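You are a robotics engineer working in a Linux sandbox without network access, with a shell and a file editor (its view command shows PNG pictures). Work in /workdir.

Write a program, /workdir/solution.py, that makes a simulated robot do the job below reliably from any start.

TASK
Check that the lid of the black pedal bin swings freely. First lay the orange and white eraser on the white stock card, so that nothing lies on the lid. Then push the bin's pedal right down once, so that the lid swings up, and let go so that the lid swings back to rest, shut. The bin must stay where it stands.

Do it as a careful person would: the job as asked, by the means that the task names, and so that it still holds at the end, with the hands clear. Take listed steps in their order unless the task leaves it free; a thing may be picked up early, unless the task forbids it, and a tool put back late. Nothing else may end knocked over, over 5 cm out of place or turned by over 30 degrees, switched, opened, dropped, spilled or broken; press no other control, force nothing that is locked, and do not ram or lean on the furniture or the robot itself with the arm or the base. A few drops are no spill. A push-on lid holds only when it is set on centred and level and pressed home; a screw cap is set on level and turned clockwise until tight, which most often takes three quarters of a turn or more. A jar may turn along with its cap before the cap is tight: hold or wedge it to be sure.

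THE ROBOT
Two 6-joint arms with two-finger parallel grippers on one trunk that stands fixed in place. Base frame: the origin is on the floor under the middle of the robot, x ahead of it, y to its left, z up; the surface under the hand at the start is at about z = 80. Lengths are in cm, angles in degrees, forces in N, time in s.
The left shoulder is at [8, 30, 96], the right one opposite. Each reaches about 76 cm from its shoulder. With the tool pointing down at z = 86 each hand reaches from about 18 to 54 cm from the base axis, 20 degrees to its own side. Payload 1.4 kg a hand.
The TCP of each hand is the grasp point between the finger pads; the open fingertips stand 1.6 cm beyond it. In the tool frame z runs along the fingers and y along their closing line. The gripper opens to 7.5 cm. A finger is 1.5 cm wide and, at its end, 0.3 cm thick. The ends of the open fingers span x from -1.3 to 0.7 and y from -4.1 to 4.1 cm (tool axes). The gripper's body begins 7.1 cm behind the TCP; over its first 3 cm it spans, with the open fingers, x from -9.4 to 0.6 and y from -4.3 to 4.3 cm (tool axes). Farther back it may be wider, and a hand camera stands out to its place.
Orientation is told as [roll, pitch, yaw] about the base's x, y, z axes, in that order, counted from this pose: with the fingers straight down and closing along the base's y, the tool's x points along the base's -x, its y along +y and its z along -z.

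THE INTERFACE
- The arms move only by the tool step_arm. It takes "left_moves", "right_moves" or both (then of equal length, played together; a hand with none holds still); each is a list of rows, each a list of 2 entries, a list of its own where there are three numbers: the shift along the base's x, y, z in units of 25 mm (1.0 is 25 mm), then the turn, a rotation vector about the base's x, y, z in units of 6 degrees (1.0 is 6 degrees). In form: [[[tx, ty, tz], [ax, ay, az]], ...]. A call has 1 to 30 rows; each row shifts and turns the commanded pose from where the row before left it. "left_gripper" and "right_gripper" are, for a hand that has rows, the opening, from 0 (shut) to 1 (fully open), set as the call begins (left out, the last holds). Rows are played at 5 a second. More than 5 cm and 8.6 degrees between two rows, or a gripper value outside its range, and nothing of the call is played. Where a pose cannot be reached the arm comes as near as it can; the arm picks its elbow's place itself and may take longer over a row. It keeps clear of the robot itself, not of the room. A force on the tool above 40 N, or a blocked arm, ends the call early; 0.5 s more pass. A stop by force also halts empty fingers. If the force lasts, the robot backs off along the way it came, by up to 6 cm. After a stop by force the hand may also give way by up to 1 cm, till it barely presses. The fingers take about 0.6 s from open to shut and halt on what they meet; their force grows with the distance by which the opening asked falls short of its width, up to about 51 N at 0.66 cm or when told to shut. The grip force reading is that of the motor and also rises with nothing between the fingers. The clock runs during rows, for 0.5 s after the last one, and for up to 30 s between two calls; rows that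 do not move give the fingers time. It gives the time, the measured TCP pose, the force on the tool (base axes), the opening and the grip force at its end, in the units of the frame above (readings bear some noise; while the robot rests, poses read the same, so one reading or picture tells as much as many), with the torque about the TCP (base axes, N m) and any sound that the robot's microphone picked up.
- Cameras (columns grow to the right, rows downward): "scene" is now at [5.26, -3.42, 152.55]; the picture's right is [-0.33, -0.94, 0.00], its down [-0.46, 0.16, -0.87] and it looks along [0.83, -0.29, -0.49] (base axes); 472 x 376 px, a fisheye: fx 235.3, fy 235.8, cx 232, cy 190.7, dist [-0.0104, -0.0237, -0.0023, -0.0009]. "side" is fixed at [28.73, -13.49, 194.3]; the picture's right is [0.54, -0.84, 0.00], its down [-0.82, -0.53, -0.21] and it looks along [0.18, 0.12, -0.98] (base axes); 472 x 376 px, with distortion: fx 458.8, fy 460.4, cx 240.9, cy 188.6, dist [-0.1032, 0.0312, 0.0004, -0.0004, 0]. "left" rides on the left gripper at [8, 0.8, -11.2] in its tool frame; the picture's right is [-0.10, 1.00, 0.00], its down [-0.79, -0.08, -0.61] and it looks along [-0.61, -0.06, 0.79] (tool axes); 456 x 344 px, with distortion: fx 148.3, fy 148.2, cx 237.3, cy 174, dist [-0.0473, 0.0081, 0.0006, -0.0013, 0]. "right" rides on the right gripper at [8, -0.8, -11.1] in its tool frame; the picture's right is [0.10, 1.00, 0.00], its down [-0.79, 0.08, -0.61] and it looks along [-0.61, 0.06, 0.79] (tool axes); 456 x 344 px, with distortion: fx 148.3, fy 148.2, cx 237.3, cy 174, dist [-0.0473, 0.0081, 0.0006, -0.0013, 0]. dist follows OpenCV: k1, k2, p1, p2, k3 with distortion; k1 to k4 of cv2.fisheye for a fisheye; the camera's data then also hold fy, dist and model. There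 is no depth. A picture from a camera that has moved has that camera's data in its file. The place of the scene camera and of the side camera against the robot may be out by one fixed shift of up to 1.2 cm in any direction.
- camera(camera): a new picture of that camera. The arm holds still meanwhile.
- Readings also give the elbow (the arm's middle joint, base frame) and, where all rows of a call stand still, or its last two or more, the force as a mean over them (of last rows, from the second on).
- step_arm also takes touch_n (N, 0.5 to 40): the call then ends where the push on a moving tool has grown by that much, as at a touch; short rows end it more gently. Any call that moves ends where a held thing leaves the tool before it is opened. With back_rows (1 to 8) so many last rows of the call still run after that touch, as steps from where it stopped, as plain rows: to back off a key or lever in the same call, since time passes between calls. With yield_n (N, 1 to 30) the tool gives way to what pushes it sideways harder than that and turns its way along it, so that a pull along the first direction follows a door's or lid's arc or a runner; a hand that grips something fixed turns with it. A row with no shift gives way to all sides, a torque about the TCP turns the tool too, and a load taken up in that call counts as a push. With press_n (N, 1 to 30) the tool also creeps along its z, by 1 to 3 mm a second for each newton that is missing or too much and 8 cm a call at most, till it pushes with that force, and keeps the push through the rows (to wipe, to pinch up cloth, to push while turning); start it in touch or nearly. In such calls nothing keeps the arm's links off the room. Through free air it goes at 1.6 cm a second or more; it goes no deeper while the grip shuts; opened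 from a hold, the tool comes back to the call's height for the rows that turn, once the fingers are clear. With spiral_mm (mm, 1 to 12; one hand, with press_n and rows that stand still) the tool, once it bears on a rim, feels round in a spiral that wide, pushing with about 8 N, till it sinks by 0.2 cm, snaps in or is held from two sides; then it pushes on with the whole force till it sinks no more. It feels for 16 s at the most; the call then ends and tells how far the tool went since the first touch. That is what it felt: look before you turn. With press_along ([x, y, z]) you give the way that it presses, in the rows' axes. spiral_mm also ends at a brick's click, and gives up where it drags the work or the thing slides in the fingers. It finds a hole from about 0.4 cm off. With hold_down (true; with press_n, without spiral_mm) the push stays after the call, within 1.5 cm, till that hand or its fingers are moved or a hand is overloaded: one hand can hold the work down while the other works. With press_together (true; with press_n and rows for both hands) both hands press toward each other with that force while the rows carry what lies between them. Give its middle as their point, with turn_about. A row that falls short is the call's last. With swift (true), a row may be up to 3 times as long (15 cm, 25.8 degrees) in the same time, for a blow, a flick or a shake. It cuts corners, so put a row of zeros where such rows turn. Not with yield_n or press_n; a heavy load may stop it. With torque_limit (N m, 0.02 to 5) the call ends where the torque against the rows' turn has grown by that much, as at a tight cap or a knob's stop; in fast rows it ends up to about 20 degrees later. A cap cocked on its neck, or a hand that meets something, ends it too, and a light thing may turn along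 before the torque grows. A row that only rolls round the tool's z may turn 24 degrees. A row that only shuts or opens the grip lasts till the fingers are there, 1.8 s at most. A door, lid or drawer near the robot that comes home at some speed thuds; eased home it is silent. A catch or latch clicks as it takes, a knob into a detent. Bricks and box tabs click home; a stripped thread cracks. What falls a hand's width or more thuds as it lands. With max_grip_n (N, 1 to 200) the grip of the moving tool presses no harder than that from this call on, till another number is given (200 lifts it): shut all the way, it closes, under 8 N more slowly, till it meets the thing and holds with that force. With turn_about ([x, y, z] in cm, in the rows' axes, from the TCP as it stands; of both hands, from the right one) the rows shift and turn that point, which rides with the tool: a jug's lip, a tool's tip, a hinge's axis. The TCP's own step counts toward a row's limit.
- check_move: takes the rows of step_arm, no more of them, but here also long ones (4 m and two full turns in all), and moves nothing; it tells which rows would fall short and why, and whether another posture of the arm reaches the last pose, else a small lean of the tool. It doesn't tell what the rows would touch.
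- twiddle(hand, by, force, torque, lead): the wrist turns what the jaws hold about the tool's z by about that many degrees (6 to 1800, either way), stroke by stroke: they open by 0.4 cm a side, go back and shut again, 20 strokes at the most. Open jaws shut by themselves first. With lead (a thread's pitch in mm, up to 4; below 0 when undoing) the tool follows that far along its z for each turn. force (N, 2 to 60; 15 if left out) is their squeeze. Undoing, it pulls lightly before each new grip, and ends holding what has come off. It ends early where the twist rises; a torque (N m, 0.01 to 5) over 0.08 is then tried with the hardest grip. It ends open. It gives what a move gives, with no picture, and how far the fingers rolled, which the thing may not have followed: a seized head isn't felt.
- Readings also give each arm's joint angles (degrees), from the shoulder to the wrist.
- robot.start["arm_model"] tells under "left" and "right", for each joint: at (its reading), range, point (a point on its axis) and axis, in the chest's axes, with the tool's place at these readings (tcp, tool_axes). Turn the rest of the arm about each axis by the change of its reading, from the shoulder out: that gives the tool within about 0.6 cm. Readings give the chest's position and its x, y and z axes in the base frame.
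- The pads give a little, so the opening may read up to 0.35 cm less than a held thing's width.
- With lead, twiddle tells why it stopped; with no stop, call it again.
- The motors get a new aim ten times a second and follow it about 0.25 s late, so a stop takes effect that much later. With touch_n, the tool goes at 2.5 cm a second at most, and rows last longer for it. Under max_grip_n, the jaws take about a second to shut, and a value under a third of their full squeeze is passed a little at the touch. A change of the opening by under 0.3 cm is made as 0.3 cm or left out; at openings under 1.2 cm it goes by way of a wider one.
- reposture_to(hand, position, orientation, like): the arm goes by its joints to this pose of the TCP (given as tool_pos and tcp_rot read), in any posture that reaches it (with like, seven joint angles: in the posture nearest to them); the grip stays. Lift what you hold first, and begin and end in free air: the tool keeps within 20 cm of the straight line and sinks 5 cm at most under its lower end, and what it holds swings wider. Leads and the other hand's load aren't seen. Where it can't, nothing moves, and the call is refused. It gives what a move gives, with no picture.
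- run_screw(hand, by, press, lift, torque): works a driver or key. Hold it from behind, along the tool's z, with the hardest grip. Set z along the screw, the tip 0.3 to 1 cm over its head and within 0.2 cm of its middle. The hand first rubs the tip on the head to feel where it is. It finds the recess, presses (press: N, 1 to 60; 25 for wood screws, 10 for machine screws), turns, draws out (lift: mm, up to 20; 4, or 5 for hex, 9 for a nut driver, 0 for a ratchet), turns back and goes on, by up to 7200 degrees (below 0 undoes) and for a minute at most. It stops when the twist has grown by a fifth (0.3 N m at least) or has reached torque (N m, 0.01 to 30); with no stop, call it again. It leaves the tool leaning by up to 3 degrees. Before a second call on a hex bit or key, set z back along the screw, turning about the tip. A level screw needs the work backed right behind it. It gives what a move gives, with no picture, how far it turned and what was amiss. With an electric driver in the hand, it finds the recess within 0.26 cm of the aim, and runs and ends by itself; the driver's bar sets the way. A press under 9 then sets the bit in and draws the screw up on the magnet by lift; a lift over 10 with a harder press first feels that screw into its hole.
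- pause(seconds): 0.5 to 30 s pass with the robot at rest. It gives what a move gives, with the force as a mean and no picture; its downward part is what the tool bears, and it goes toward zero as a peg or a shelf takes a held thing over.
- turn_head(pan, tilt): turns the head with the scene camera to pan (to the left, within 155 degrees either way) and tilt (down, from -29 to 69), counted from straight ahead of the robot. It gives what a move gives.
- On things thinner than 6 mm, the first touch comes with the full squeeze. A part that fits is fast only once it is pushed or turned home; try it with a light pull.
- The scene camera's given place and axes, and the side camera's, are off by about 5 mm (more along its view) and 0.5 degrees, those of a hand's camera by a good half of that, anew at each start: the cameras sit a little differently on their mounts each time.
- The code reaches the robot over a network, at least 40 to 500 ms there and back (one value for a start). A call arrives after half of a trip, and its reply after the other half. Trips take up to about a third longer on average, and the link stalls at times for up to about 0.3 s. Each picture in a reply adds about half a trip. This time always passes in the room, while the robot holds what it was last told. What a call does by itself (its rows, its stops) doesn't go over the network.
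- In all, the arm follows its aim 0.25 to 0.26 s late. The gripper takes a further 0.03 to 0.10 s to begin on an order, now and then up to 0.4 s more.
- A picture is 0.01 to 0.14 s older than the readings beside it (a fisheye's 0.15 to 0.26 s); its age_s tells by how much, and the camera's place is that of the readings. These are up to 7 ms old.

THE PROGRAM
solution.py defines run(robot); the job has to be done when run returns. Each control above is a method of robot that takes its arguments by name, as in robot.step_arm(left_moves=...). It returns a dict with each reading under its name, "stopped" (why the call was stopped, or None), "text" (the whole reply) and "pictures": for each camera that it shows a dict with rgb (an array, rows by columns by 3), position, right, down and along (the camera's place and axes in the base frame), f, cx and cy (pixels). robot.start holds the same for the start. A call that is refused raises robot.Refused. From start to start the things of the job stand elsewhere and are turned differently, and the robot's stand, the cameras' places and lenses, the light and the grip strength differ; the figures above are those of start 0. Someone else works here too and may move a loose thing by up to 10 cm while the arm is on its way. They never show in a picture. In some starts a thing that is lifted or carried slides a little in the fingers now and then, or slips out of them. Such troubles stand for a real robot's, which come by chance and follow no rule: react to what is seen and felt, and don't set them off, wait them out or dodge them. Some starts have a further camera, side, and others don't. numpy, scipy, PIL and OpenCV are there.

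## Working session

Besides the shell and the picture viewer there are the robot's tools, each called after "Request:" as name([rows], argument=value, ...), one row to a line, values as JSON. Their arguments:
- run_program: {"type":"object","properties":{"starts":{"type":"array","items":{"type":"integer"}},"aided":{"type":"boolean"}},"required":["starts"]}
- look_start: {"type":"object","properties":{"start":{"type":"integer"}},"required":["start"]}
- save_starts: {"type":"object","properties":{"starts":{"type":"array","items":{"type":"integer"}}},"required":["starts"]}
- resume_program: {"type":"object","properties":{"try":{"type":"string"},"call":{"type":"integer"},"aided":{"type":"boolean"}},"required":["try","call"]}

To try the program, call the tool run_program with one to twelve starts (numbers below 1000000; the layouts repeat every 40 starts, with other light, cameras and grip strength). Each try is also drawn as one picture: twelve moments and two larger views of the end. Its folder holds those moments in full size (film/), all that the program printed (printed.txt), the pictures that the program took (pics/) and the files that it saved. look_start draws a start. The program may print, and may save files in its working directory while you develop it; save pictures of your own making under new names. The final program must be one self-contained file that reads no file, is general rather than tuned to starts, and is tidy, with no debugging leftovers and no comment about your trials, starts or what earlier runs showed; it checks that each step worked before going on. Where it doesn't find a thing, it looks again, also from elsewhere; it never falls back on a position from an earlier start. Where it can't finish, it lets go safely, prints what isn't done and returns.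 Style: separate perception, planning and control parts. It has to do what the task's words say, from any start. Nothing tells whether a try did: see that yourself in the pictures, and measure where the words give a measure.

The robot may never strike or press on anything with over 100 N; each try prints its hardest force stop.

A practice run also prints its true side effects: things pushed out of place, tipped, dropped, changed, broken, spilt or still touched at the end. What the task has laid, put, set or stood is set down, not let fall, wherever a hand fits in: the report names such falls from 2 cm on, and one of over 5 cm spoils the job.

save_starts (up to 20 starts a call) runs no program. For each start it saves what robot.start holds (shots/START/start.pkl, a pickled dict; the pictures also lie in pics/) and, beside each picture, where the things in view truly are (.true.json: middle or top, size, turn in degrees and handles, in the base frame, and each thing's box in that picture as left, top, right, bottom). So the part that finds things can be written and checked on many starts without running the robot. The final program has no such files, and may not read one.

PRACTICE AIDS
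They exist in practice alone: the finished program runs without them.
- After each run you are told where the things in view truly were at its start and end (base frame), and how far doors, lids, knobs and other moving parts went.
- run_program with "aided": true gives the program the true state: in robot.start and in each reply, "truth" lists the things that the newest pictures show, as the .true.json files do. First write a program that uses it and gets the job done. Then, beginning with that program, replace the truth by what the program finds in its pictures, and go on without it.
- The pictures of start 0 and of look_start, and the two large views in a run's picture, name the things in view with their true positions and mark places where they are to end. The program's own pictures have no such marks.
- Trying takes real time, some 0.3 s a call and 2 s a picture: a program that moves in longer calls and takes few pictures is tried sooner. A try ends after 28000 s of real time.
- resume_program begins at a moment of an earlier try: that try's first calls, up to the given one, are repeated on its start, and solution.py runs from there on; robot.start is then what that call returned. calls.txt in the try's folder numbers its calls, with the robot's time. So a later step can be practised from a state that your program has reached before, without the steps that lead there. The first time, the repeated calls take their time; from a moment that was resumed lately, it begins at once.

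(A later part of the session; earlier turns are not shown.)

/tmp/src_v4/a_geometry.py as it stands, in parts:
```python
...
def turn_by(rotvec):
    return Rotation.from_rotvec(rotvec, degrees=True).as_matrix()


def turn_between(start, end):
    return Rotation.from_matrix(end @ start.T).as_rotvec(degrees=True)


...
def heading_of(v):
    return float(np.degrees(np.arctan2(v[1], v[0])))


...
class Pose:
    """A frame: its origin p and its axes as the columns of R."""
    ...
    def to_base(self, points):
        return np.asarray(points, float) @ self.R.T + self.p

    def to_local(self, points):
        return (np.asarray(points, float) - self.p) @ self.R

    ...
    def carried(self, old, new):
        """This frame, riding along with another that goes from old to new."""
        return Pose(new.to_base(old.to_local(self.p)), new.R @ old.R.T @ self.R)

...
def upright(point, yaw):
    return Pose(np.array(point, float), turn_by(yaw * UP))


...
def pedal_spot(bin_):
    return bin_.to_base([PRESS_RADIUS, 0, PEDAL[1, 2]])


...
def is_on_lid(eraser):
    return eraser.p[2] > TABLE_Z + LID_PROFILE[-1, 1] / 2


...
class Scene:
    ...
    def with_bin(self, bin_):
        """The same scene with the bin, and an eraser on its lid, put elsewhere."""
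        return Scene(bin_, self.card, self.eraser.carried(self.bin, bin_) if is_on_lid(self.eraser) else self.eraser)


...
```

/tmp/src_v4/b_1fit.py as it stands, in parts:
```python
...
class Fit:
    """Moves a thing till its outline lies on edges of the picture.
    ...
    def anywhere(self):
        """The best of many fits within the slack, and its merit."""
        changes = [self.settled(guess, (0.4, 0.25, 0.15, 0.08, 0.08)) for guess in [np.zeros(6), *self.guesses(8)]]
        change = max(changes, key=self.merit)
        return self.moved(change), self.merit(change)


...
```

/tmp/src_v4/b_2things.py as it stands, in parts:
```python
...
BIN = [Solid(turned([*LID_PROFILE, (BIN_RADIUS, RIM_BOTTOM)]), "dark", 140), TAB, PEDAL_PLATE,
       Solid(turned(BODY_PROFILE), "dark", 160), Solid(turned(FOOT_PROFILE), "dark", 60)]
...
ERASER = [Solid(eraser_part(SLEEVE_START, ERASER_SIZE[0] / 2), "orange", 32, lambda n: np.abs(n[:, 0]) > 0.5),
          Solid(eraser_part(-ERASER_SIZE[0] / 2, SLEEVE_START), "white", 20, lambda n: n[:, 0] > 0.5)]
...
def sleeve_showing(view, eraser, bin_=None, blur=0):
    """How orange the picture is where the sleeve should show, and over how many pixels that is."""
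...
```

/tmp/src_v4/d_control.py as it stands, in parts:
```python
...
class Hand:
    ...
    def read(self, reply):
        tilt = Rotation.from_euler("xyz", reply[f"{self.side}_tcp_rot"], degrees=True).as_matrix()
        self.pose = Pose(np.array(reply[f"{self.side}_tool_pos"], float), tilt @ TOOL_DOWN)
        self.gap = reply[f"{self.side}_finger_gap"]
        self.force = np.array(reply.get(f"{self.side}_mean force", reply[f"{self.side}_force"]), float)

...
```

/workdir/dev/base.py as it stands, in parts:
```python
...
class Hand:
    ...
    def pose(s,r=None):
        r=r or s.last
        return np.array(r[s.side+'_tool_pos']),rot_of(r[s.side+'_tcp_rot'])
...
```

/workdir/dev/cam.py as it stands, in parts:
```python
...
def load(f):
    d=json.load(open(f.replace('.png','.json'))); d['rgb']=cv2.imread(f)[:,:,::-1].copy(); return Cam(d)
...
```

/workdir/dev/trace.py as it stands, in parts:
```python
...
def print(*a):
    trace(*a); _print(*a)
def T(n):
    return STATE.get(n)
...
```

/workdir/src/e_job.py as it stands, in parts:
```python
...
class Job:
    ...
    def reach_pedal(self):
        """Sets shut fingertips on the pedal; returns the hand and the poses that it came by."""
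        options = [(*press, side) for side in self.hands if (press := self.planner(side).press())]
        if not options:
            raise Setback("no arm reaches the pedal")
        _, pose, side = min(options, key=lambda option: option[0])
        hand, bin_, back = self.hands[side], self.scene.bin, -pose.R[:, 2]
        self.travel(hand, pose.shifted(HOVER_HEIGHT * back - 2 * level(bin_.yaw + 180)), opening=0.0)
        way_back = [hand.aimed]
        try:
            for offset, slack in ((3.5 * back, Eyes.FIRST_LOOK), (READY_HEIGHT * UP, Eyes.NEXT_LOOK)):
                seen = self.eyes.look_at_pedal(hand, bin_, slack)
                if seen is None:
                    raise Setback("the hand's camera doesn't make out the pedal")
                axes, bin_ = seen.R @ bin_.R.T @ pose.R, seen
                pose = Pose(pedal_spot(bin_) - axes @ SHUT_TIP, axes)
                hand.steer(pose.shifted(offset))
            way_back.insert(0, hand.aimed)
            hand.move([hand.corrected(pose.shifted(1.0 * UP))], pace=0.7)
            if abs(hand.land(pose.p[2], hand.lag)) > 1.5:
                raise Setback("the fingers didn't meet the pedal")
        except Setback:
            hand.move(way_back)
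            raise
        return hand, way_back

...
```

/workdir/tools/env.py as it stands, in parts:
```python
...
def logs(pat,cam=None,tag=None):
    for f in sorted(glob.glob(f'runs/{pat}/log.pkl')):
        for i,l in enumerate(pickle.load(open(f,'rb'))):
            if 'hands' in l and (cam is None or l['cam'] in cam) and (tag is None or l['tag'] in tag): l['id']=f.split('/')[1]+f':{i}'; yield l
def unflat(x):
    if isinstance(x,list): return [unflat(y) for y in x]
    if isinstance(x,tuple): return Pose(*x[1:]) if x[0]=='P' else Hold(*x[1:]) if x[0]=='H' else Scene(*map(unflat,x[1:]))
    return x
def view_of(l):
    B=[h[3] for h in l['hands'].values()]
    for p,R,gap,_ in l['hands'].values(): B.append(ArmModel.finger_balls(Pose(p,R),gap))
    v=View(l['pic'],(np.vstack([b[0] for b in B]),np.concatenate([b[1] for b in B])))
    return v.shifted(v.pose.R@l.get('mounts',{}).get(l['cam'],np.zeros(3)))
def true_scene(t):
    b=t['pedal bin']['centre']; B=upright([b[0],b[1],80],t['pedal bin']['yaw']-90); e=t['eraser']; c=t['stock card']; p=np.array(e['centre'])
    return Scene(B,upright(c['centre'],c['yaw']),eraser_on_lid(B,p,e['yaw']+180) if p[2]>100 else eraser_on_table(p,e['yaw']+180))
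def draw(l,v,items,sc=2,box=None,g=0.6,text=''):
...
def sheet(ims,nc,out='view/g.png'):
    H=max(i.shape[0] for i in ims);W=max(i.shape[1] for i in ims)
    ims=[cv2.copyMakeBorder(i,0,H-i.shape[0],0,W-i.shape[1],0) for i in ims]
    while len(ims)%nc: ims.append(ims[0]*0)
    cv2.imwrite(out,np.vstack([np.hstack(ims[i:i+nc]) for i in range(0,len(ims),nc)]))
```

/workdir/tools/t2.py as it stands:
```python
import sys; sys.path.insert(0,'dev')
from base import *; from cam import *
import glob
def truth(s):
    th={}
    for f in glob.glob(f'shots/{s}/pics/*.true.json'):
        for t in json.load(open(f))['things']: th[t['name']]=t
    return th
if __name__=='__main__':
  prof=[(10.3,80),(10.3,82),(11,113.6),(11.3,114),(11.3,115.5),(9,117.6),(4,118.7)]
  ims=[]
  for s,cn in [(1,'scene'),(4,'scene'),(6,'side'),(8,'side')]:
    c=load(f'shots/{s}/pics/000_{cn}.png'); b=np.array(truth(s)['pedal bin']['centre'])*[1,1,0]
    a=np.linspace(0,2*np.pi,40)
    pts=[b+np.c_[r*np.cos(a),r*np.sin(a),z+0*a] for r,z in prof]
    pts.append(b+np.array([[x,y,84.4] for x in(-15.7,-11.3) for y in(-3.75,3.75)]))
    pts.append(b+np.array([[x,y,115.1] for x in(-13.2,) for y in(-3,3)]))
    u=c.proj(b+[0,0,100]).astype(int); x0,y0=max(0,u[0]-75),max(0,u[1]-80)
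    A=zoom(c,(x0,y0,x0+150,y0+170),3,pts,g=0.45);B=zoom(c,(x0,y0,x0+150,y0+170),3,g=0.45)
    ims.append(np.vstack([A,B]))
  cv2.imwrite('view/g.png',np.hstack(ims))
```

```bash
cd /workdir; cat > tools/w1.py <<'E'
exec(open('tools/env.py').read())
ims=[]
for l in logs(sys.argv[1],('left','right'),('look_at_lid','look_at_eraser')):
    if l['id'].split(':')[1] not in sys.argv[2].split(','): print('skip',l['id'],l['cam'],l['tag']); continue
    v=view_of(l); sc=unflat(l['args'])[0]; T=true_scene(l['truth'])
    slack=(1.5,1.5,1.5,3,3,2) if l['tag']=='look_at_lid' else (0.5,0.5,0.6,1,1.5,1)
    b,m=Fit(v,BIN,sc.bin,slack,upright(sc.eraser.p,heading_of(sc.eraser.p-v.pose.p))).anywhere()
    s2=sc.with_bin(b)
    print(l['id'],l['cam'],l['tag'],'merit',m,'er',s2.eraser.p,'true',T.eraser.p,'sleeve',sleeve_showing(v,s2.eraser,b,3),sleeve_showing(v,T.eraser,T.bin,3))
    ims.append(draw(l,v,[(BIN,T.bin,(0,255,0)),(BIN,b,(0,0,255)),(ERASER,s2.eraser,(0,0,255)),(ERASER,T.eraser,(0,255,0))],sc=1.6,g=0.45))
sheet(ims,2)
E
python3 tools/w1.py 024_start68 2,4,5,9
```

```text
024_start68:2 left look_at_lid merit 0.24507198915818834 er [ 57.08  -9.5  117.04] true [ 56.9   -7.1  119.31] sleeve (0.07303105391441922, 62.11670478605701) (0.09706691567591141, 58.26118414684781)
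024_start68:4 left look_at_eraser merit 0.19326895757386728 er [ 56.96  -9.55 116.64] true [ 56.9   -7.1  119.31] sleeve (0.12773215838869045, 75.91473668173823) (0.09916541020377677, 43.205495486152344)
024_start68:5 left look_at_eraser merit 0.14878197739850582 er [ 56.67  -9.8  116.22] true [ 58.8   -8.   119.25] sleeve (0.10728559808510997, 122.43628521460325) (0.0, 0.0)
024_start68:9 right look_at_lid merit 0.5566947427418234 er [ 60.61  -8.21 117.97] true [ 59.1   -8.5  119.24] sleeve (0.8461378569183151, 34.37157878801337) (0.7366807923986236, 39.47872954738445)
skip 024_start68:11 right look_at_eraser
skip 024_start68:14 left look_at_lid
skip 024_start68:16 left look_at_eraser
skip 024_start68:17 left look_at_eraser
skip 024_start68:20 right look_at_lid
skip 024_start68:22 right look_at_eraser
skip 024_start68:23 right look_at_eraser
```

View /workdir/view/g.png

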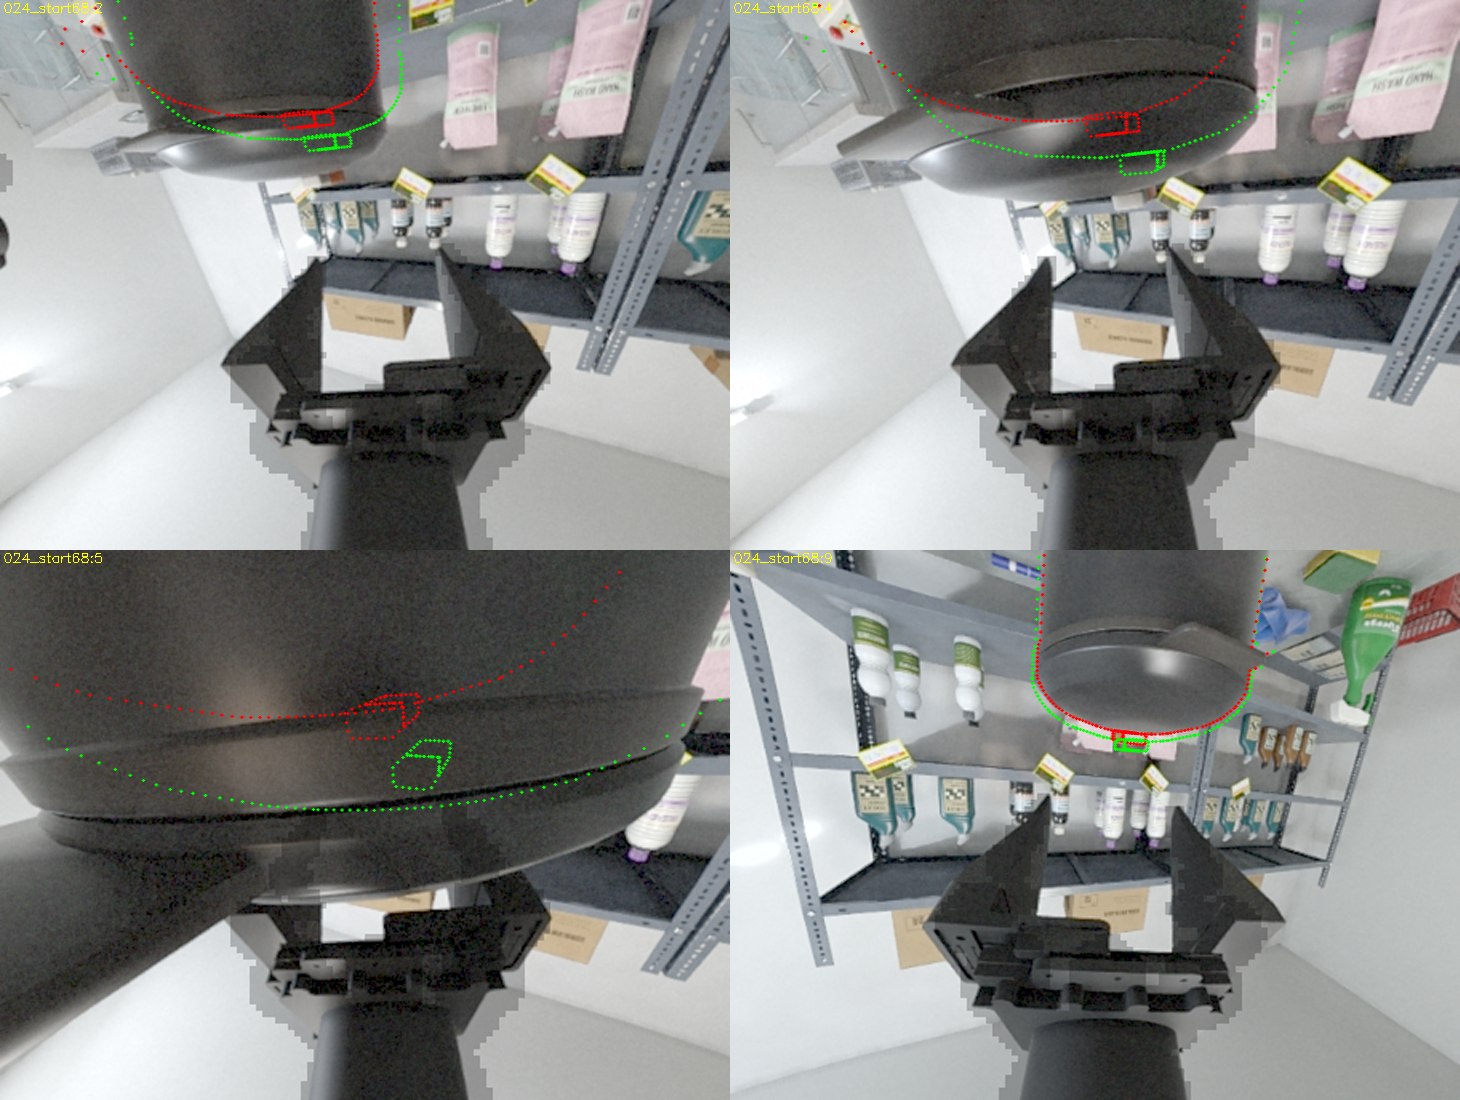

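```bash
cd /workdir; cat > tools/w2.py <<'E'
exec(open('tools/env.py').read())
from multiprocessing import Pool
def one(l):
    v=view_of(l); sc=unflat(l['args'])[0]
    out=[l['id'].replace('_start',':'),l['cam'][0]]
    res=[]
    for k in (1,1.7):
        slack=np.array((1.5,1.5,1.5,3,3,2))*k
        F=Fit(v,BIN,sc.bin,slack,upright(sc.eraser.p,heading_of(sc.eraser.p-v.pose.p)))
        b,m=F.anywhere(); s2=sc.with_bin(b)
        pur,area=sleeve_showing(v,s2.eraser,b,3)
        res.append((m,s2.eraser.p-sc.eraser.p,pur,area,turn_between(sc.bin.R,b.R)))
    return out,res
L=[l for p in sys.argv[1:] for l in logs(p,None,('look_at_lid',))]
R=Pool(2).map(one,L)
R.sort(key=lambda r:r[1][0][0])
for i,(o,res) in enumerate(R):
    d=np.linalg.norm(res[0][1]-res[1][1])
    if i<14 or d>0.8 or res[0][2]<0.45: print(*o,' | '.join(f"m{m:.2f} {s.round(1)} p{p:.2f} a{a:.0f}" for m,s,p,a,t in res),f"d{d:.1f}")
print(len(R),np.percentile([r[1][0][0] for r in R],[5,25,50,75]))
S=np.array([r[1][0][1] for r in R]); print(S.mean(0),S.std(0),np.abs(S).max(0))
E
time python3 tools/w2.py '02[0134]_*' '01[89]_*'
```

```text
024:68:2 l m0.25 [ 0.3 -2.5 -2.3] p0.07 a62 | m0.49 [ 0.1 -1.4  3.6] p0.52 a57 d6.0
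021:45:1 l m0.29 [-0.3  0.2 -2. ] p0.29 a91 | m0.32 [ 0.7 -0.7 -1.9] p0.32 a62 d1.4
021:41:1 r m0.33 [ 0.8 -0.3 -2.1] p0.99 a128 | m0.37 [ 0.8 -0.1 -2.1] p1.00 a105 d0.2
020:12:1 r m0.34 [-1.6  0.6 -0.6] p0.77 a132 | m0.38 [-1.6  1.1 -0.5] p0.80 a129 d0.4
023:67:3 l m0.34 [-0.5  0.6 -1.8] p0.20 a74 | m0.34 [ 0.4 -0.9 -1.6] p0.22 a36 d1.8
023:64:3 l m0.35 [ 0.1 -0.3 -0.2] p0.52 a74 | m0.35 [ 0.1 -0.4 -0.2] p0.52 a73 d0.1
024:68:14 l m0.35 [0.7 0.4 1.7] p0.12 a54 | m0.35 [0.8 0.4 1.6] p0.12 a54 d0.1
024:83:2 r m0.35 [ 0.1  0.4 -1. ] p0.95 a140 | m0.36 [ 0.2  0.4 -1. ] p0.95 a139 d0.1
020:3:1 r m0.35 [-0.9 -0.1 -1.5] p0.96 a144 | m0.41 [-0.3  0.  -1.5] p0.97 a129 d0.6
021:56:1 r m0.36 [-0.9  0.3  0.2] p1.05 a124 | m0.36 [-0.9  0.3  0.2] p1.05 a125 d0.0
021:56:6 r m0.37 [0.1 1.2 1. ] p1.03 a107 | m0.38 [0.2 1.2 1. ] p1.03 a107 d0.1
024:97:9 r m0.37 [0.8 0.6 0.6] p0.34 a34 | m0.38 [0.7 0.7 0.6] p0.35 a26 d0.1
024:93:2 r m0.37 [-0.7  0.6  1.8] p0.91 a116 | m0.40 [-0.8  0.7  1.9] p0.93 a115 d0.2
024:93:9 r m0.38 [ 0.2 -0.4  0.9] p0.58 a53 | m0.38 [ 0.2 -0.5  0.9] p0.56 a51 d0.1
021:44:1 r m0.38 [-0.5  1.4 -0.7] p1.00 a140 | m0.40 [-0.7  0.4 -0.7] p0.97 a142 d1.0
024:87:2 l m0.39 [-0.3 -2.   1.7] p0.25 a32 | m0.40 [-1.5 -1.   1.5] p0.39 a27 d1.6
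023:60:3 l m0.40 [ 0.5 -1.6  1.6] p0.22 a7 | m0.42 [ 0.5 -1.6  1.6] p0.22 a7 d0.0
020:7:1 l m0.41 [ 0.1 -2.1  1.5] p0.34 a30 | m0.42 [ 0.1 -2.1  1.5] p0.34 a29 d0.0
023:58:3 r m0.43 [ 0.2 -0.   1.2] p0.27 a51 | m0.43 [ 0.2 -0.   1.2] p0.28 a52 d0.0
024:92:13 r m0.43 [ 0.6 -0.2  0.6] p0.10 a8 | m0.45 [ 1.4 -0.4  0.3] p0.09 a10 d0.9
020:7:6 l m0.44 [ 0.3 -0.3  0.2] p0.28 a33 | m0.44 [ 0.4 -0.5  0.1] p0.27 a32 d0.1
024:92:2 l m0.45 [ 1.8 -2.  -0.3] p0.21 a25 | m0.48 [ 1.9 -2.2 -0.4] p0.20 a24 d0.3
020:0:1 l m0.48 [ 0.8 -0.5 -0.7] p0.39 a29 | m0.49 [ 0.8 -0.5 -0.7] p0.38 a30 d0.0
024:97:2 r m0.49 [0.7 0.2 1.6] p0.04 a5 | m0.49 [0.7 0.2 1.6] p0.04 a6 d0.0
023:62:3 l m0.52 [ 0.1 -0.8  2.2] p0.34 a47 | m0.52 [ 0.1 -0.8  2.2] p0.34 a47 d0.0
023:59:11 l m0.52 [ 0.3 -1.2  0.2] p0.40 a48 | m0.52 [ 0.3 -1.2  0.2] p0.40 a47 d0.0
021:57:1 r m0.52 [1.2 0.3 1.3] p0.08 a4 | m0.53 [1.2 0.3 1.3] p0.08 a4 d0.0
024:103:2 l m0.53 [-0.  -1.4  2.2] p0.36 a43 | m0.54 [-0.  -1.5  2.2] p0.36 a43 d0.0
023:57:3 r m0.54 [1.2 0.3 1.1] p0.08 a4 | m0.54 [1.2 0.3 1.1] p0.08 a5 d0.0
59 [0.34 0.38 0.46 0.5 ]
[ 0.21 -0.16  0.19] [0.65 0.9  1.37] [1.78 2.46 3.03]
real	0m58.397s
user	1m36.064s
sys	0m0.843s
```

```bash
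cd /workdir; cat > tools/w3.py <<'E'
exec(open('tools/env.py').read())
from multiprocessing import Pool
def one(l):
    v=view_of(l); T=true_scene(l['truth']); sc=unflat(l['args'])[0]
    base=sc.with_bin(T.bin)
    A=upright(base.eraser.p,heading_of(base.eraser.p-v.pose.p))
    best=max([Fit(v,BIN,b0,np.array((1.5,1.5,1.5,3,3,2))*1.7,A).anywhere() for b0 in (T.bin,sc.bin)],key=lambda r:r[1])
    b,m=best
    e=base.with_bin(b).eraser
    return dict(id=l['id'],m=m,ref=b,shift=A.to_local(e.p),turn=turn_between(T.bin.R,b.R)@A.R,cam=A.to_local(v.pose.p),camshift=A.to_local(b.to_base(T.bin.to_local(v.pose.p)))-A.to_local(v.pose.p))
L=[l for p in ('02[0134]_*','01[89]_*') for l in logs(p,None,('look_at_lid',))]
R=Pool(2).map(one,L)
pickle.dump({r['id']:(r['ref'].p,r['ref'].R,r['m']) for r in R},open('/tmp/refs.pkl','wb'))
X=np.array([[*r['shift'],*r['turn'],*r['camshift']] for r in R])
print('mean',X.mean(0)); print('std',X.std(0)); print('max',np.abs(X).max(0)); print(np.corrcoef(X.T)[:6,:6]); print(np.mean([r['cam'] for r in R],0))
for r in R:
    if abs(r['shift'][2])>2.2 or r['m']<0.36: print(r['id'],f"{r['m']:.2f}",r['shift'],r['turn'],r['camshift'])
E
time python3 tools/w3.py
```

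```text
mean [ 0.87 -0.11  0.43 -0.65  1.67 -0.03  0.97 -0.08  1.22]
std [0.49 0.55 1.58 2.41 2.51 0.66 0.59 0.67 1.05]
max [1.86 2.05 3.62 5.32 7.89 1.92 2.51 2.16 3.97]
[[ 1.   -0.19 -0.13 -0.12  0.4  -0.08]
 [-0.19  1.   -0.19  0.09  0.13 -0.11]
 [-0.13 -0.19  1.   -0.23 -0.75  0.06]
 [-0.12  0.09 -0.23  1.    0.36 -0.06]
 [ 0.4   0.13 -0.75  0.36  1.   -0.14]
 [-0.08 -0.11  0.06 -0.06 -0.14  1.  ]]
[-28.38   0.     1.56]
020_start13:1 0.52 [1.01 0.06 2.28] [-4.15 -1.17  0.42] [ 1.02 -0.19  1.67]
020_start13:11 0.45 [1.21 0.28 2.52] [0.6  2.58 0.44] [1.32 0.01 3.97]
020_start13:16 0.48 [ 1.21 -0.34  2.58] [-3.74 -2.32 -0.59] [1.1  0.16 1.35]
020_start7:10 0.55 [1.79 0.64 2.78] [ 0.22  0.65 -0.07] [1.85 0.66 3.12]
021_start42:1 0.59 [ 1.49 -0.44 -3.03] [-1.47  6.52  0.03] [ 2.47 -0.24  0.62]
021_start45:1 0.32 [ 0.88  0.58 -1.94] [-4.18  4.16  1.92] [ 1.04 -0.04 -0.24]
021_start56:1 0.35 [0.4  0.11 0.24] [1.03 1.39 0.36] [ 0.37 -0.02  0.82]
023_start64:3 0.35 [ 0.22  0.24 -0.18] [-1.4   0.93  0.73] [ 0.24 -0.04  0.21]
023_start67:3 0.34 [ 0.7   2.05 -1.67] [-2.25  3.78 -0.24] [ 0.71  2.16 -0.1 ]
024_start68:2 0.49 [ 0.8  -1.19  3.62] [-3.07 -0.5   0.19] [ 0.8  -1.26  3.37]
024_start68:14 0.49 [ 0.38 -0.76  3.61] [-3.6  -2.48  0.25] [ 0.49 -1.06  2.2 ]
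024_start93:9 0.38 [ 0.42 -0.08  2.73] [-3.84 -2.09 -0.15] [0.36 0.1  1.76]
real	0m57.283s
user	1m36.026s
sys	0m0.916s
```

```bash
cd /workdir; cat > tools/w4.py <<'E'
exec(open('tools/env.py').read())
from multiprocessing import Pool
REF=pickle.load(open('/tmp/refs.pkl','rb'))
def one(a):
    l,k=a; rng=np.random.default_rng(k*1000+len(l['id'])+int(l['pic']['position'][0]*100))
    v=view_of(l); sc=unflat(l['args'])[0]; ref=sc.with_bin(Pose(*REF[l['id']][:2]))
    A=upright(ref.eraser.p,heading_of(ref.eraser.p-v.pose.p))
    z=rng.uniform(-4.5,4.5); sh=np.array([rng.normal(0,0.8),rng.normal(0,1.2),z]); tu=np.array([rng.normal(0,2.7),-1.2*z+rng.normal(0,2),rng.normal(0,1)])
    st=ref.with_bin(ref.bin.carried(A,Pose(A.to_base(sh),A.R@turn_by(tu))))
    A2=upright(st.eraser.p,heading_of(st.eraser.p-v.pose.p))
    S=np.array((1.5,1.5,1.5,3,3,2)); out={}
    def f(b0,s):
        b,m=Fit(v,BIN,b0,s,upright(st.with_bin(b0).eraser.p,A2.yaw)).anywhere(); e=st.with_bin(b).eraser
        return (m,A.to_local(e.p),*sleeve_showing(v,e,b,3))
    out['A']=f(st.bin,S); out['B']=f(st.bin,S*1.7); out['Z']=f(st.bin,(1.2,1.5,2.5,3.5,4,2))
    for dz in (-3,3):
        b0=st.bin.carried(A2,Pose(A2.to_base([0,0,dz]),A2.R@turn_by([0,-1.2*dz,0])))
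        out[f'D{dz}']=f(b0,S)
    return l['id'],z,out
L=[(l,k) for p in ('02[0134]_*','01[89]_*') for l in logs(p,None,('look_at_lid',)) for k in range(3)]
R=Pool(2).map(one,L)
pickle.dump(R,open('/tmp/w4.pkl','wb'))
E
time python3 tools/w4.py
cat > tools/w5.py <<'E'
import pickle,numpy as np
R=pickle.load(open('/tmp/w4.pkl','rb'))
ok=lambda r:abs(r[1][2])<0.7 and abs(r[1][1])<1.5
def rate(name,pick):
    P=[pick(o) for _,_,o in R]; bad=[(R[i][0],round(R[i][1],1),round(p[0],2),p[1].round(1).tolist()) for i,p in enumerate(P) if not ok(p)]
    print(name,len(bad),'of',len(P),'rms',np.sqrt(np.mean([p[1]**2 for p in P if ok(p)],0)).round(2),bad if len(bad)<9 else sorted(b[2] for b in bad))
for k in ('A','B','Z'): rate(k,lambda o:o[k])
rate('A|B',lambda o:max([o['A'],o['B']],key=lambda r:r[0]))
rate('D',lambda o:max([o['A'],o['D-3'],o['D3']],key=lambda r:r[0]))
rate('all',lambda o:max(o.values(),key=lambda r:r[0]))
E
python3 tools/w5.py
```

```text
A 8 of 177 rms [0.39 0.22 0.11] [('020_start0:1', 3.5, np.float64(0.26), [0.4, 3.8, 1.4]), ('020_start0:1', -4.0, np.float64(0.25), [0.1, 0.8, -4.6]), ('021_start41:1', 4.2, np.float64(0.26), [-2.9, 1.0, 4.1]), ('021_start56:1', -3.2, np.float64(0.26), [-0.7, -0.5, -1.0]), ('024_start87:13', 4.3, np.float64(0.32), [0.8, 0.5, 5.0]), ('024_start87:13', -3.8, np.float64(0.42), [0.7, -0.1, -0.8]), ('024_start93:2', 4.4, np.float64(0.22), [-0.1, -1.6, 2.2]), ('024_start97:9', 3.3, np.float64(0.29), [2.1, -1.1, 4.2])]
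B 6 of 177 rms [0.43 0.16 0.07] [('020_start0:1', 3.5, np.float64(0.29), [-0.3, 3.3, 1.3]), ('020_start12:1', 4.3, np.float64(0.28), [2.2, 0.8, 1.4]), ('020_start7:1', -4.0, np.float64(0.33), [-2.8, 2.2, -0.8]), ('024_start87:13', 4.3, np.float64(0.32), [1.5, 0.7, 5.0]), ('024_start87:13', -3.8, np.float64(0.45), [0.7, -0.1, -0.7]), ('024_start93:2', 4.4, np.float64(0.25), [-1.6, -0.9, 1.3])]
Z 4 of 177 rms [0.38 0.18 0.09] [('020_start0:1', 3.5, np.float64(0.27), [-0.3, 3.3, 1.3]), ('020_start12:1', 4.3, np.float64(0.28), [1.3, 2.2, -0.1]), ('024_start87:13', 4.3, np.float64(0.32), [1.5, 0.7, 5.0]), ('024_start87:13', -3.8, np.float64(0.44), [0.7, -0.1, -0.7])]
A|B 5 of 177 rms [0.43 0.16 0.08] [('020_start0:1', 3.5, np.float64(0.29), [-0.3, 3.3, 1.3]), ('020_start12:1', 4.3, np.float64(0.28), [2.2, 0.8, 1.4]), ('024_start87:13', 4.3, np.float64(0.32), [1.5, 0.7, 5.0]), ('024_start87:13', -3.8, np.float64(0.45), [0.7, -0.1, -0.7]), ('024_start93:2', 4.4, np.float64(0.25), [-1.6, -0.9, 1.3])]
D 0 of 177 rms [0.34 0.18 0.06] []
all 0 of 177 rms [0.35 0.16 0.07] []
real	5m47.297s
user	10m29.382s
sys	0m3.444s
```

```bash
cd /workdir; cat tools/p4.py | head -40; python3 - <<'E'
import pickle,glob,numpy as np,collections
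D=collections.defaultdict(list)
for f in sorted(glob.glob('runs/02[34]_*/moves.pkl')):
    for m in pickle.load(open(f,'rb')):
        fn=m['fn']; k='/'.join(fn[-3:-1])
        D[k].append((np.linalg.norm(m['pose'][1]-m['aim'][1]),m['pose'][1][2]-m['aim'][1][2],f.split('/')[1]))
for k,v in D.items():
    a=np.array([x[:2] for x in v]); print(k,len(v),np.percentile(a[:,0],[50,95]).round(1),[(round(x[0],1),round(x[1],1),x[2][-5:]) for x in sorted(v)[::-1][:5]])
E
```

```text
# multi-round plan with frame offsets
exec(open('tools/env.py').read())
from t2 import truth
from multiprocessing import Pool
st=pickle.load(open('shots/0/start.pkl','rb')); A={k:ArmModel(st,k) for k in('left','right')}
rest={k:A[k].balls(A[k].posture(A[k].rest),7.5) for k in A}
def rounds(B,d,yaw,offs):
    out=''
    for r in range(4):
        opts=[]
        for k,o in(('left','right'),('right','left')):
            b=B.shifted(offs[k]); e=eraser_on_lid(b,b.p+[*d,0],yaw); g=Planner(A[k],b,rest[o]).grasp(e,lambda g:0)
            if g: opts.append((g.cost,k,g,e))
        if not opts: return out+' NONE',99
        c,k,g,e=min(opts,key=lambda o:o[0]); sk=wrap(g.heading-yaw,180); tip=g.pose.to_base(FINGERTIP)-e.p; sh=tip@level(g.heading); 
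        out+=f" | {k[0]} c{c:.1f} h{g.heading:.0f} sk{sk:.0f} l{g.hold.lean} bite{bite(sk,sh):.1f} as{tip@level(g.heading+90):.1f} r{np.linalg.norm(d):.1f}"
        if not g.sweep.any(): return out,c
        d=d+((bite(0,0)-bite(sk,0))*level(g.heading)+0.026*abs(sk)*unit(g.sweep))[:2]; yaw=g.heading; out+=' SW'
    return out+' LOOP',99
def lay(s):
    S=true_scene(truth(s)); d=(S.eraser.p-S.bin.p)[:2]; o=np.array([0,0,float(sys.argv[2])])
    return f'{s:2} '+rounds(S.bin,d,S.eraser.yaw,dict(left=o,right=o))[0]
def rnd(i):
    g=np.random.default_rng(i); B=upright([g.choice([50,55,60]),g.choice([-5,-10,-15]),80],180); r=4.1*np.sqrt(g.random()); d=r*level(g.uniform(0,360))[:2]; yaw=g.uniform(-90,90)
    offs={k:np.array([0.7,0.7,1.1])*g.normal(size=3)+[0,0,1.0] for k in A}
    o,c=rounds(B,d,yaw,offs); return f'{i} {B.p[:2]} {d.round(1)} y{yaw:.0f}'+o,c
with Pool(2) as p:
    if sys.argv[1]=='lay': print('\n'.join(p.map(lay,range(30))))
    else:
        R=p.map(rnd,range(int(sys.argv[2]))); c=np.array([r[1] for r in R]); print('cost pct',np.percentile(c,[50,70,80,90,95]),'none',(c>90).mean(),'sweeps',np.mean(['SW' in r[0] for r in R]))
        print('\n'.join(r[0] for r in R if r[1]>4.2 or 'SW' in r[0]))
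find_things/withdraw 48 [0.2 0.3] [(np.float64(0.4), np.float64(-0.3), 'art67'), (np.float64(0.3), np.float64(-0.1), 'art97'), (np.float64(0.3), np.float64(-0.2), 'art80'), (np.float64(0.3), np.float64(-0.2), 'art63'), (np.float64(0.3), np.float64(0.0), 'art61')]
pick_up/travel 121 [0.4 0.9] [(np.float64(2.8), np.float64(2.8), 'art68'), (np.float64(1.2), np.float64(-1.1), 'art68'), (np.float64(1.2), np.float64(1.1), 'art68'), (np.float64(1.2), np.float64(1.1), 'art54'), (np.float64(1.0), np.float64(0.9), 'art89')]
pick_up/steer 85 [0.5 1.2] [(np.float64(10.1), np.float64(10.1), 'art68'), (np.float64(7.9), np.float64(7.9), 'art68'), (np.float64(5.4), np.float64(5.4), 'art68'), (np.float64(1.2), np.float64(-1.1), 'rt103'), (np.float64(1.2), np.float64(-1.1), 'art89')]
pick_up/straddle_eraser 37 [0.6 1. ] [(np.float64(1.1), np.float64(-1.0), 'art67'), (np.float64(1.0), np.float64(-1.0), 'art89'), (np.float64(1.0), np.float64(-0.9), 'art63'), (np.float64(1.0), np.float64(-0.8), 'art61'), (np.float64(1.0), np.float64(-0.9), 'rt103')]
land/nudge 598 [0.9 2.4] [(np.float64(3.5), np.float64(3.2), 'art69'), (np.float64(3.1), np.float64(2.8), 'art69'), (np.float64(3.1), np.float64(2.9), 'art57'), (np.float64(2.9), np.float64(2.9), 'art61'), (np.float64(2.8), np.float64(2.4), 'art80')]
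pick_up/rise 41 [1.  1.4] [(np.float64(1.5), np.float64(-1.4), 'art80'), (np.float64(1.5), np.float64(-1.3), 'art67'), (np.float64(1.4), np.float64(-1.3), 'art63'), (np.float64(1.4), np.float64(-1.2), 'art97'), (np.float64(1.3), np.float64(-1.2), 'rt103')]
carry/travel 64 [0.5 0.9] [(np.float64(1.5), np.float64(-1.4), 'art97'), (np.float64(1.3), np.float64(-1.2), 'art93'), (np.float64(0.9), np.float64(-0.9), 'art89'), (np.float64(0.9), np.float64(-0.9), 'art54'), (np.float64(0.9), np.float64(0.8), 'art61')]
set_down/release_on 62 [0.6 1.8] [(np.float64(2.4), np.float64(2.1), 'art89'), (np.float64(2.1), np.float64(1.9), 'art61'), (np.float64(1.8), np.float64(1.8), 'art57'), (np.float64(1.8), np.float64(1.5), 'art65'), (np.float64(1.7), np.float64(1.6), 'art54')]
release_on/nudge 31 [0.7 1. ] [(np.float64(2.4), np.float64(2.3), 'art57'), (np.float64(1.0), np.float64(1.0), 'art83'), (np.float64(1.0), np.float64(0.9), 'art58'), (np.float64(0.9), np.float64(0.9), 'art94'), (np.float64(0.9), np.float64(0.9), 'art69')]
release_on/rise 31 [0.8 1.4] [(np.float64(1.6), np.float64(-1.6), 'art97'), (np.float64(1.4), np.float64(-1.4), 'art89'), (np.float64(1.4), np.float64(-1.3), 'art66'), (np.float64(1.3), np.float64(-1.3), 'art89'), (np.float64(1.3), np.float64(-1.3), 'art58')]
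withdraw/travel 67 [0.3 0.5] [(np.float64(0.8), np.float64(-0.8), 'art68'), (np.float64(0.8), np.float64(-0.6), 'art68'), (np.float64(0.5), np.float64(0.4), 'art93'), (np.float64(0.5), np.float64(-0.5), 'art54'), (np.float64(0.5), np.float64(-0.3), 'art92')]
reach_pedal/travel 23 [0.4 0.6] [(np.float64(0.6), np.float64(0.6), 'art61'), (np.float64(0.6), np.float64(0.5), 'art63'), (np.float64(0.5), np.float64(0.5), 'art66'), (np.float64(0.5), np.float64(0.5), 'art62'), (np.float64(0.5), np.float64(0.5), 'rt103')]
reach_pedal/steer 87 [0.5 0.8] [(np.float64(1.0), np.float64(0.9), 'art99'), (np.float64(0.9), np.float64(0.8), 'art99'), (np.float64(0.9), np.float64(0.9), 'art63'), (np.float64(0.9), np.float64(0.8), 'art59'), (np.float64(0.8), np.float64(0.7), 'art59')]
work_pedal/reach_pedal 23 [0.6 0.9] [(np.float64(1.0), np.float64(1.0), 'art61'), (np.float64(0.9), np.float64(0.9), 'art97'), (np.float64(0.9), np.float64(0.9), 'art63'), (np.float64(0.9), np.float64(0.8), 'art83'), (np.float64(0.9), np.float64(0.9), 'rt103')]
press/nudge 321 [4.  5.8] [(np.float64(6.7), np.float64(6.7), 'art61'), (np.float64(6.4), np.float64(6.4), 'art61'), (np.float64(6.3), np.float64(6.3), 'art61'), (np.float64(6.3), np.float64(6.3), 'art89'), (np.float64(6.2), np.float64(6.2), 'art61')]
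run/work_pedal 46 [0.6 0.9] [(np.float64(1.1), np.float64(-1.1), 'art65'), (np.float64(1.0), np.float64(-1.0), 'art54'), (np.float64(0.9), np.float64(-0.9), 'art64'), (np.float64(0.9), np.float64(-0.9), 'art66'), (np.float64(0.9), np.float64(-0.8), 'art94')]
pick_up/sweep 3 [0.4 0.4] [(np.float64(0.4), np.float64(0.3), 'art87'), (np.float64(0.4), np.float64(0.2), 'art68'), (np.float64(0.3), np.float64(0.2), 'art93')]
find_things/travel 16 [0.5 1. ] [(np.float64(1.3), np.float64(-1.2), 'art68'), (np.float64(1.0), np.float64(-0.9), 'art68'), (np.float64(1.0), np.float64(-0.9), 'art68'), (np.float64(1.0), np.float64(-0.9), 'art68'), (np.float64(0.9), np.float64(-0.9), 'art68')]
```

```bash
cd /workdir; cat > tools/w6.py <<'E'
exec(open('tools/env.py').read())
from multiprocessing import Pool
def one(l):
    v=view_of(l); sc=unflat(l['args'])[0]
    A=upright(sc.eraser.p,heading_of(sc.eraser.p-v.pose.p))
    b,m=Fit(v,BIN,sc.bin,(0.5,0.5,0.6,1,1.5,1),A).anywhere(); e=sc.with_bin(b).eraser
    return l['id'].replace('_start',':'),l['cam'][0],np.linalg.norm(Pose(*l['hands'][l['cam']][:2]).p-sc.eraser.p),m,A.to_local(e.p),*sleeve_showing(v,e,b,3)
L=[l for p in ('02[0134]_*',) for l in logs(p,None,('look_at_eraser',)) if is_on_lid(unflat(l['args'])[0].eraser)]
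R=Pool(2).map(one,L)
for name,sel in (('hover',[r for r in R if r[2]>6.5]),('ready',[r for r in R if r[2]<=6.5])):
    sel.sort(key=lambda r:r[3]); print(name,len(sel),np.percentile([r[3] for r in sel],[10,50,90]),np.std([r[4] for r in sel],0),np.abs([r[4] for r in sel]).max(0))
    for r in sel[:8]: print('  ',r[0],r[1],f"d{r[2]:.1f} m{r[3]:.2f}",r[4].round(1),f"p{r[5]:.2f} a{r[6]:.0f}")
E
time python3 tools/w6.py
```

```text
hover 62 [0.29 0.39 0.49] [0.22 0.31 0.38] [0.76 0.96 1.08]
   024:68:16 l d14.5 m0.15 [-0.5  0.3  0.9] p0.07 a96
   024:68:4 l d12.2 m0.19 [-0.1 -0.1 -0.4] p0.13 a76
   021:44:3 r d9.1 m0.25 [-0.4 -0.4  0.5] p1.05 a300
   021:45:3 l d11.4 m0.28 [-0.   0.4 -0.3] p0.26 a78
   023:65:14 l d9.9 m0.29 [-0.3 -0.3 -0.2] p0.53 a143
   023:64:6 l d8.9 m0.29 [-0.1  0.3 -0.1] p0.60 a226
   023:62:6 l d9.9 m0.29 [-0.5  0.1 -0.2] p0.41 a58
   020:13:13 r d14.9 m0.31 [-0.2 -0.7 -0.4] p0.60 a113
ready 50 [0.32 0.37 0.43] [0.36 0.32 0.38] [1.21 1.19 0.89]
   024:68:5 l d5.9 m0.15 [-0.2 -0.3 -0.4] p0.11 a122
   024:68:17 l d6.4 m0.21 [-0.2  0.2  0.8] p0.00 a0
   024:92:9 r d3.8 m0.25 [-0.1  0.7 -0.7] p0.00 a0
   024:103:5 l d2.8 m0.27 [-0.6  1.2 -0.1] p0.00 a0
   021:56:4 r d3.3 m0.32 [-0.8 -0.6 -0.9] p0.00 a0
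   024:97:12 r d3.4 m0.32 [-0.6 -0.1 -0.5] p0.01 a10
   023:63:7 l d3.2 m0.33 [-0.7  0.5 -0.7] p0.00 a0
   021:48:4 r d2.8 m0.33 [-0.6  0.  -0.3] p0.68 a27
real	0m48.981s
user	1m31.318s
sys	0m0.811s
```

```bash
cd /workdir; cat > tools/w7.py <<'E'
exec(open('tools/env.py').read())
from multiprocessing import Pool
S=np.array((1.5,1.5,1.5,3,3,2))
def fits(v,b):
    sp=pedal_spot(b); A=upright(sp,heading_of(sp-v.pose.p)); out=[]
    for dz in (0,-3,3):
        st=Pose(A.to_base([0,0,dz]),A.R@turn_by([0,-1.2*dz,0]))
        out.append(Fit(v,BIN,b.carried(A,st),S,upright(st.p,A.yaw)).anywhere())
    return out
def one(a):
    l,l2=a; v=view_of(l); b=unflat(l['args'])[0]
    b2,m2=Fit(view_of(l2),BIN,unflat(l2['args'])[0],(0.5,0.5,0.6,1,1.5,1),upright(pedal_spot(unflat(l2['args'])[0]),0)).anywhere()
    ref=pedal_spot(b2); F=fits(v,b)
    rng=np.random.default_rng(int(ref[0]*100)); P=[]
    for k in range(2):
        A=upright(ref,0); bb=b2.carried(A,Pose(ref+rng.uniform(-1,1,3)*[3,3,3.5],turn_by(rng.normal(size=3)*[2.5,2.5,1.5])))
        P.append([(m,pedal_spot(x)-ref) for x,m in fits(v,bb)])
    return l['id'].replace('_start',':'),ref-pedal_spot(b),m2,[(m,pedal_spot(x)-ref) for x,m in F],P
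L=[l for p in ('02[34]_*','021_*') for l in logs(p,None,('look_at_pedal',))]
L=[(a,b) for a,b in zip(L,L[1:]) if a['id'].split(':')[0]==b['id'].split(':')[0]]
R=Pool(2).map(one,L)
print(len(R),'offsets std',np.std([r[1] for r in R],0),'max',np.abs([r[1] for r in R]).max(0))
print('merit first',np.percentile([r[3][0][0] for r in R],[0,10,50]),'second',np.percentile([r[2] for r in R],[0,10,50]))
for name,sets in (('real',[r[3] for r in R]),('pert',[p for r in R for p in r[4]])):
    for nm,E in (('single',[s[0] for s in sets]),('multi',[max(s,key=lambda x:x[0]) for s in sets])):
        e=np.array([x[1] for x in E]); print(name,nm,'rms',np.sqrt((e**2).mean(0)),[(round(x[0],2).item(),x[1].round(1).tolist()) for x in E if np.linalg.norm(x[1])>1.5])
E
time python3 tools/w7.py
```

```text
34 offsets std [0.7  1.09 0.61] max [2.15 2.41 1.81]
merit first [0.34 0.43 0.49] second [0.36 0.39 0.48]
real single rms [0.17 0.25 0.14] []
real multi rms [0.18 0.24 0.3 ] []
pert single rms [0.19 0.32 0.55] [(0.42, [-0.3, 1.3, 1.2]), (0.41, [-0.3, 0.4, 1.9]), (0.47, [-0.1, -0.1, 1.6]), (0.35, [-0.2, 0.5, 2.1])]
pert multi rms [0.2  0.26 0.35] []
real	2m4.916s
user	3m40.277s
sys	0m1.207s
```

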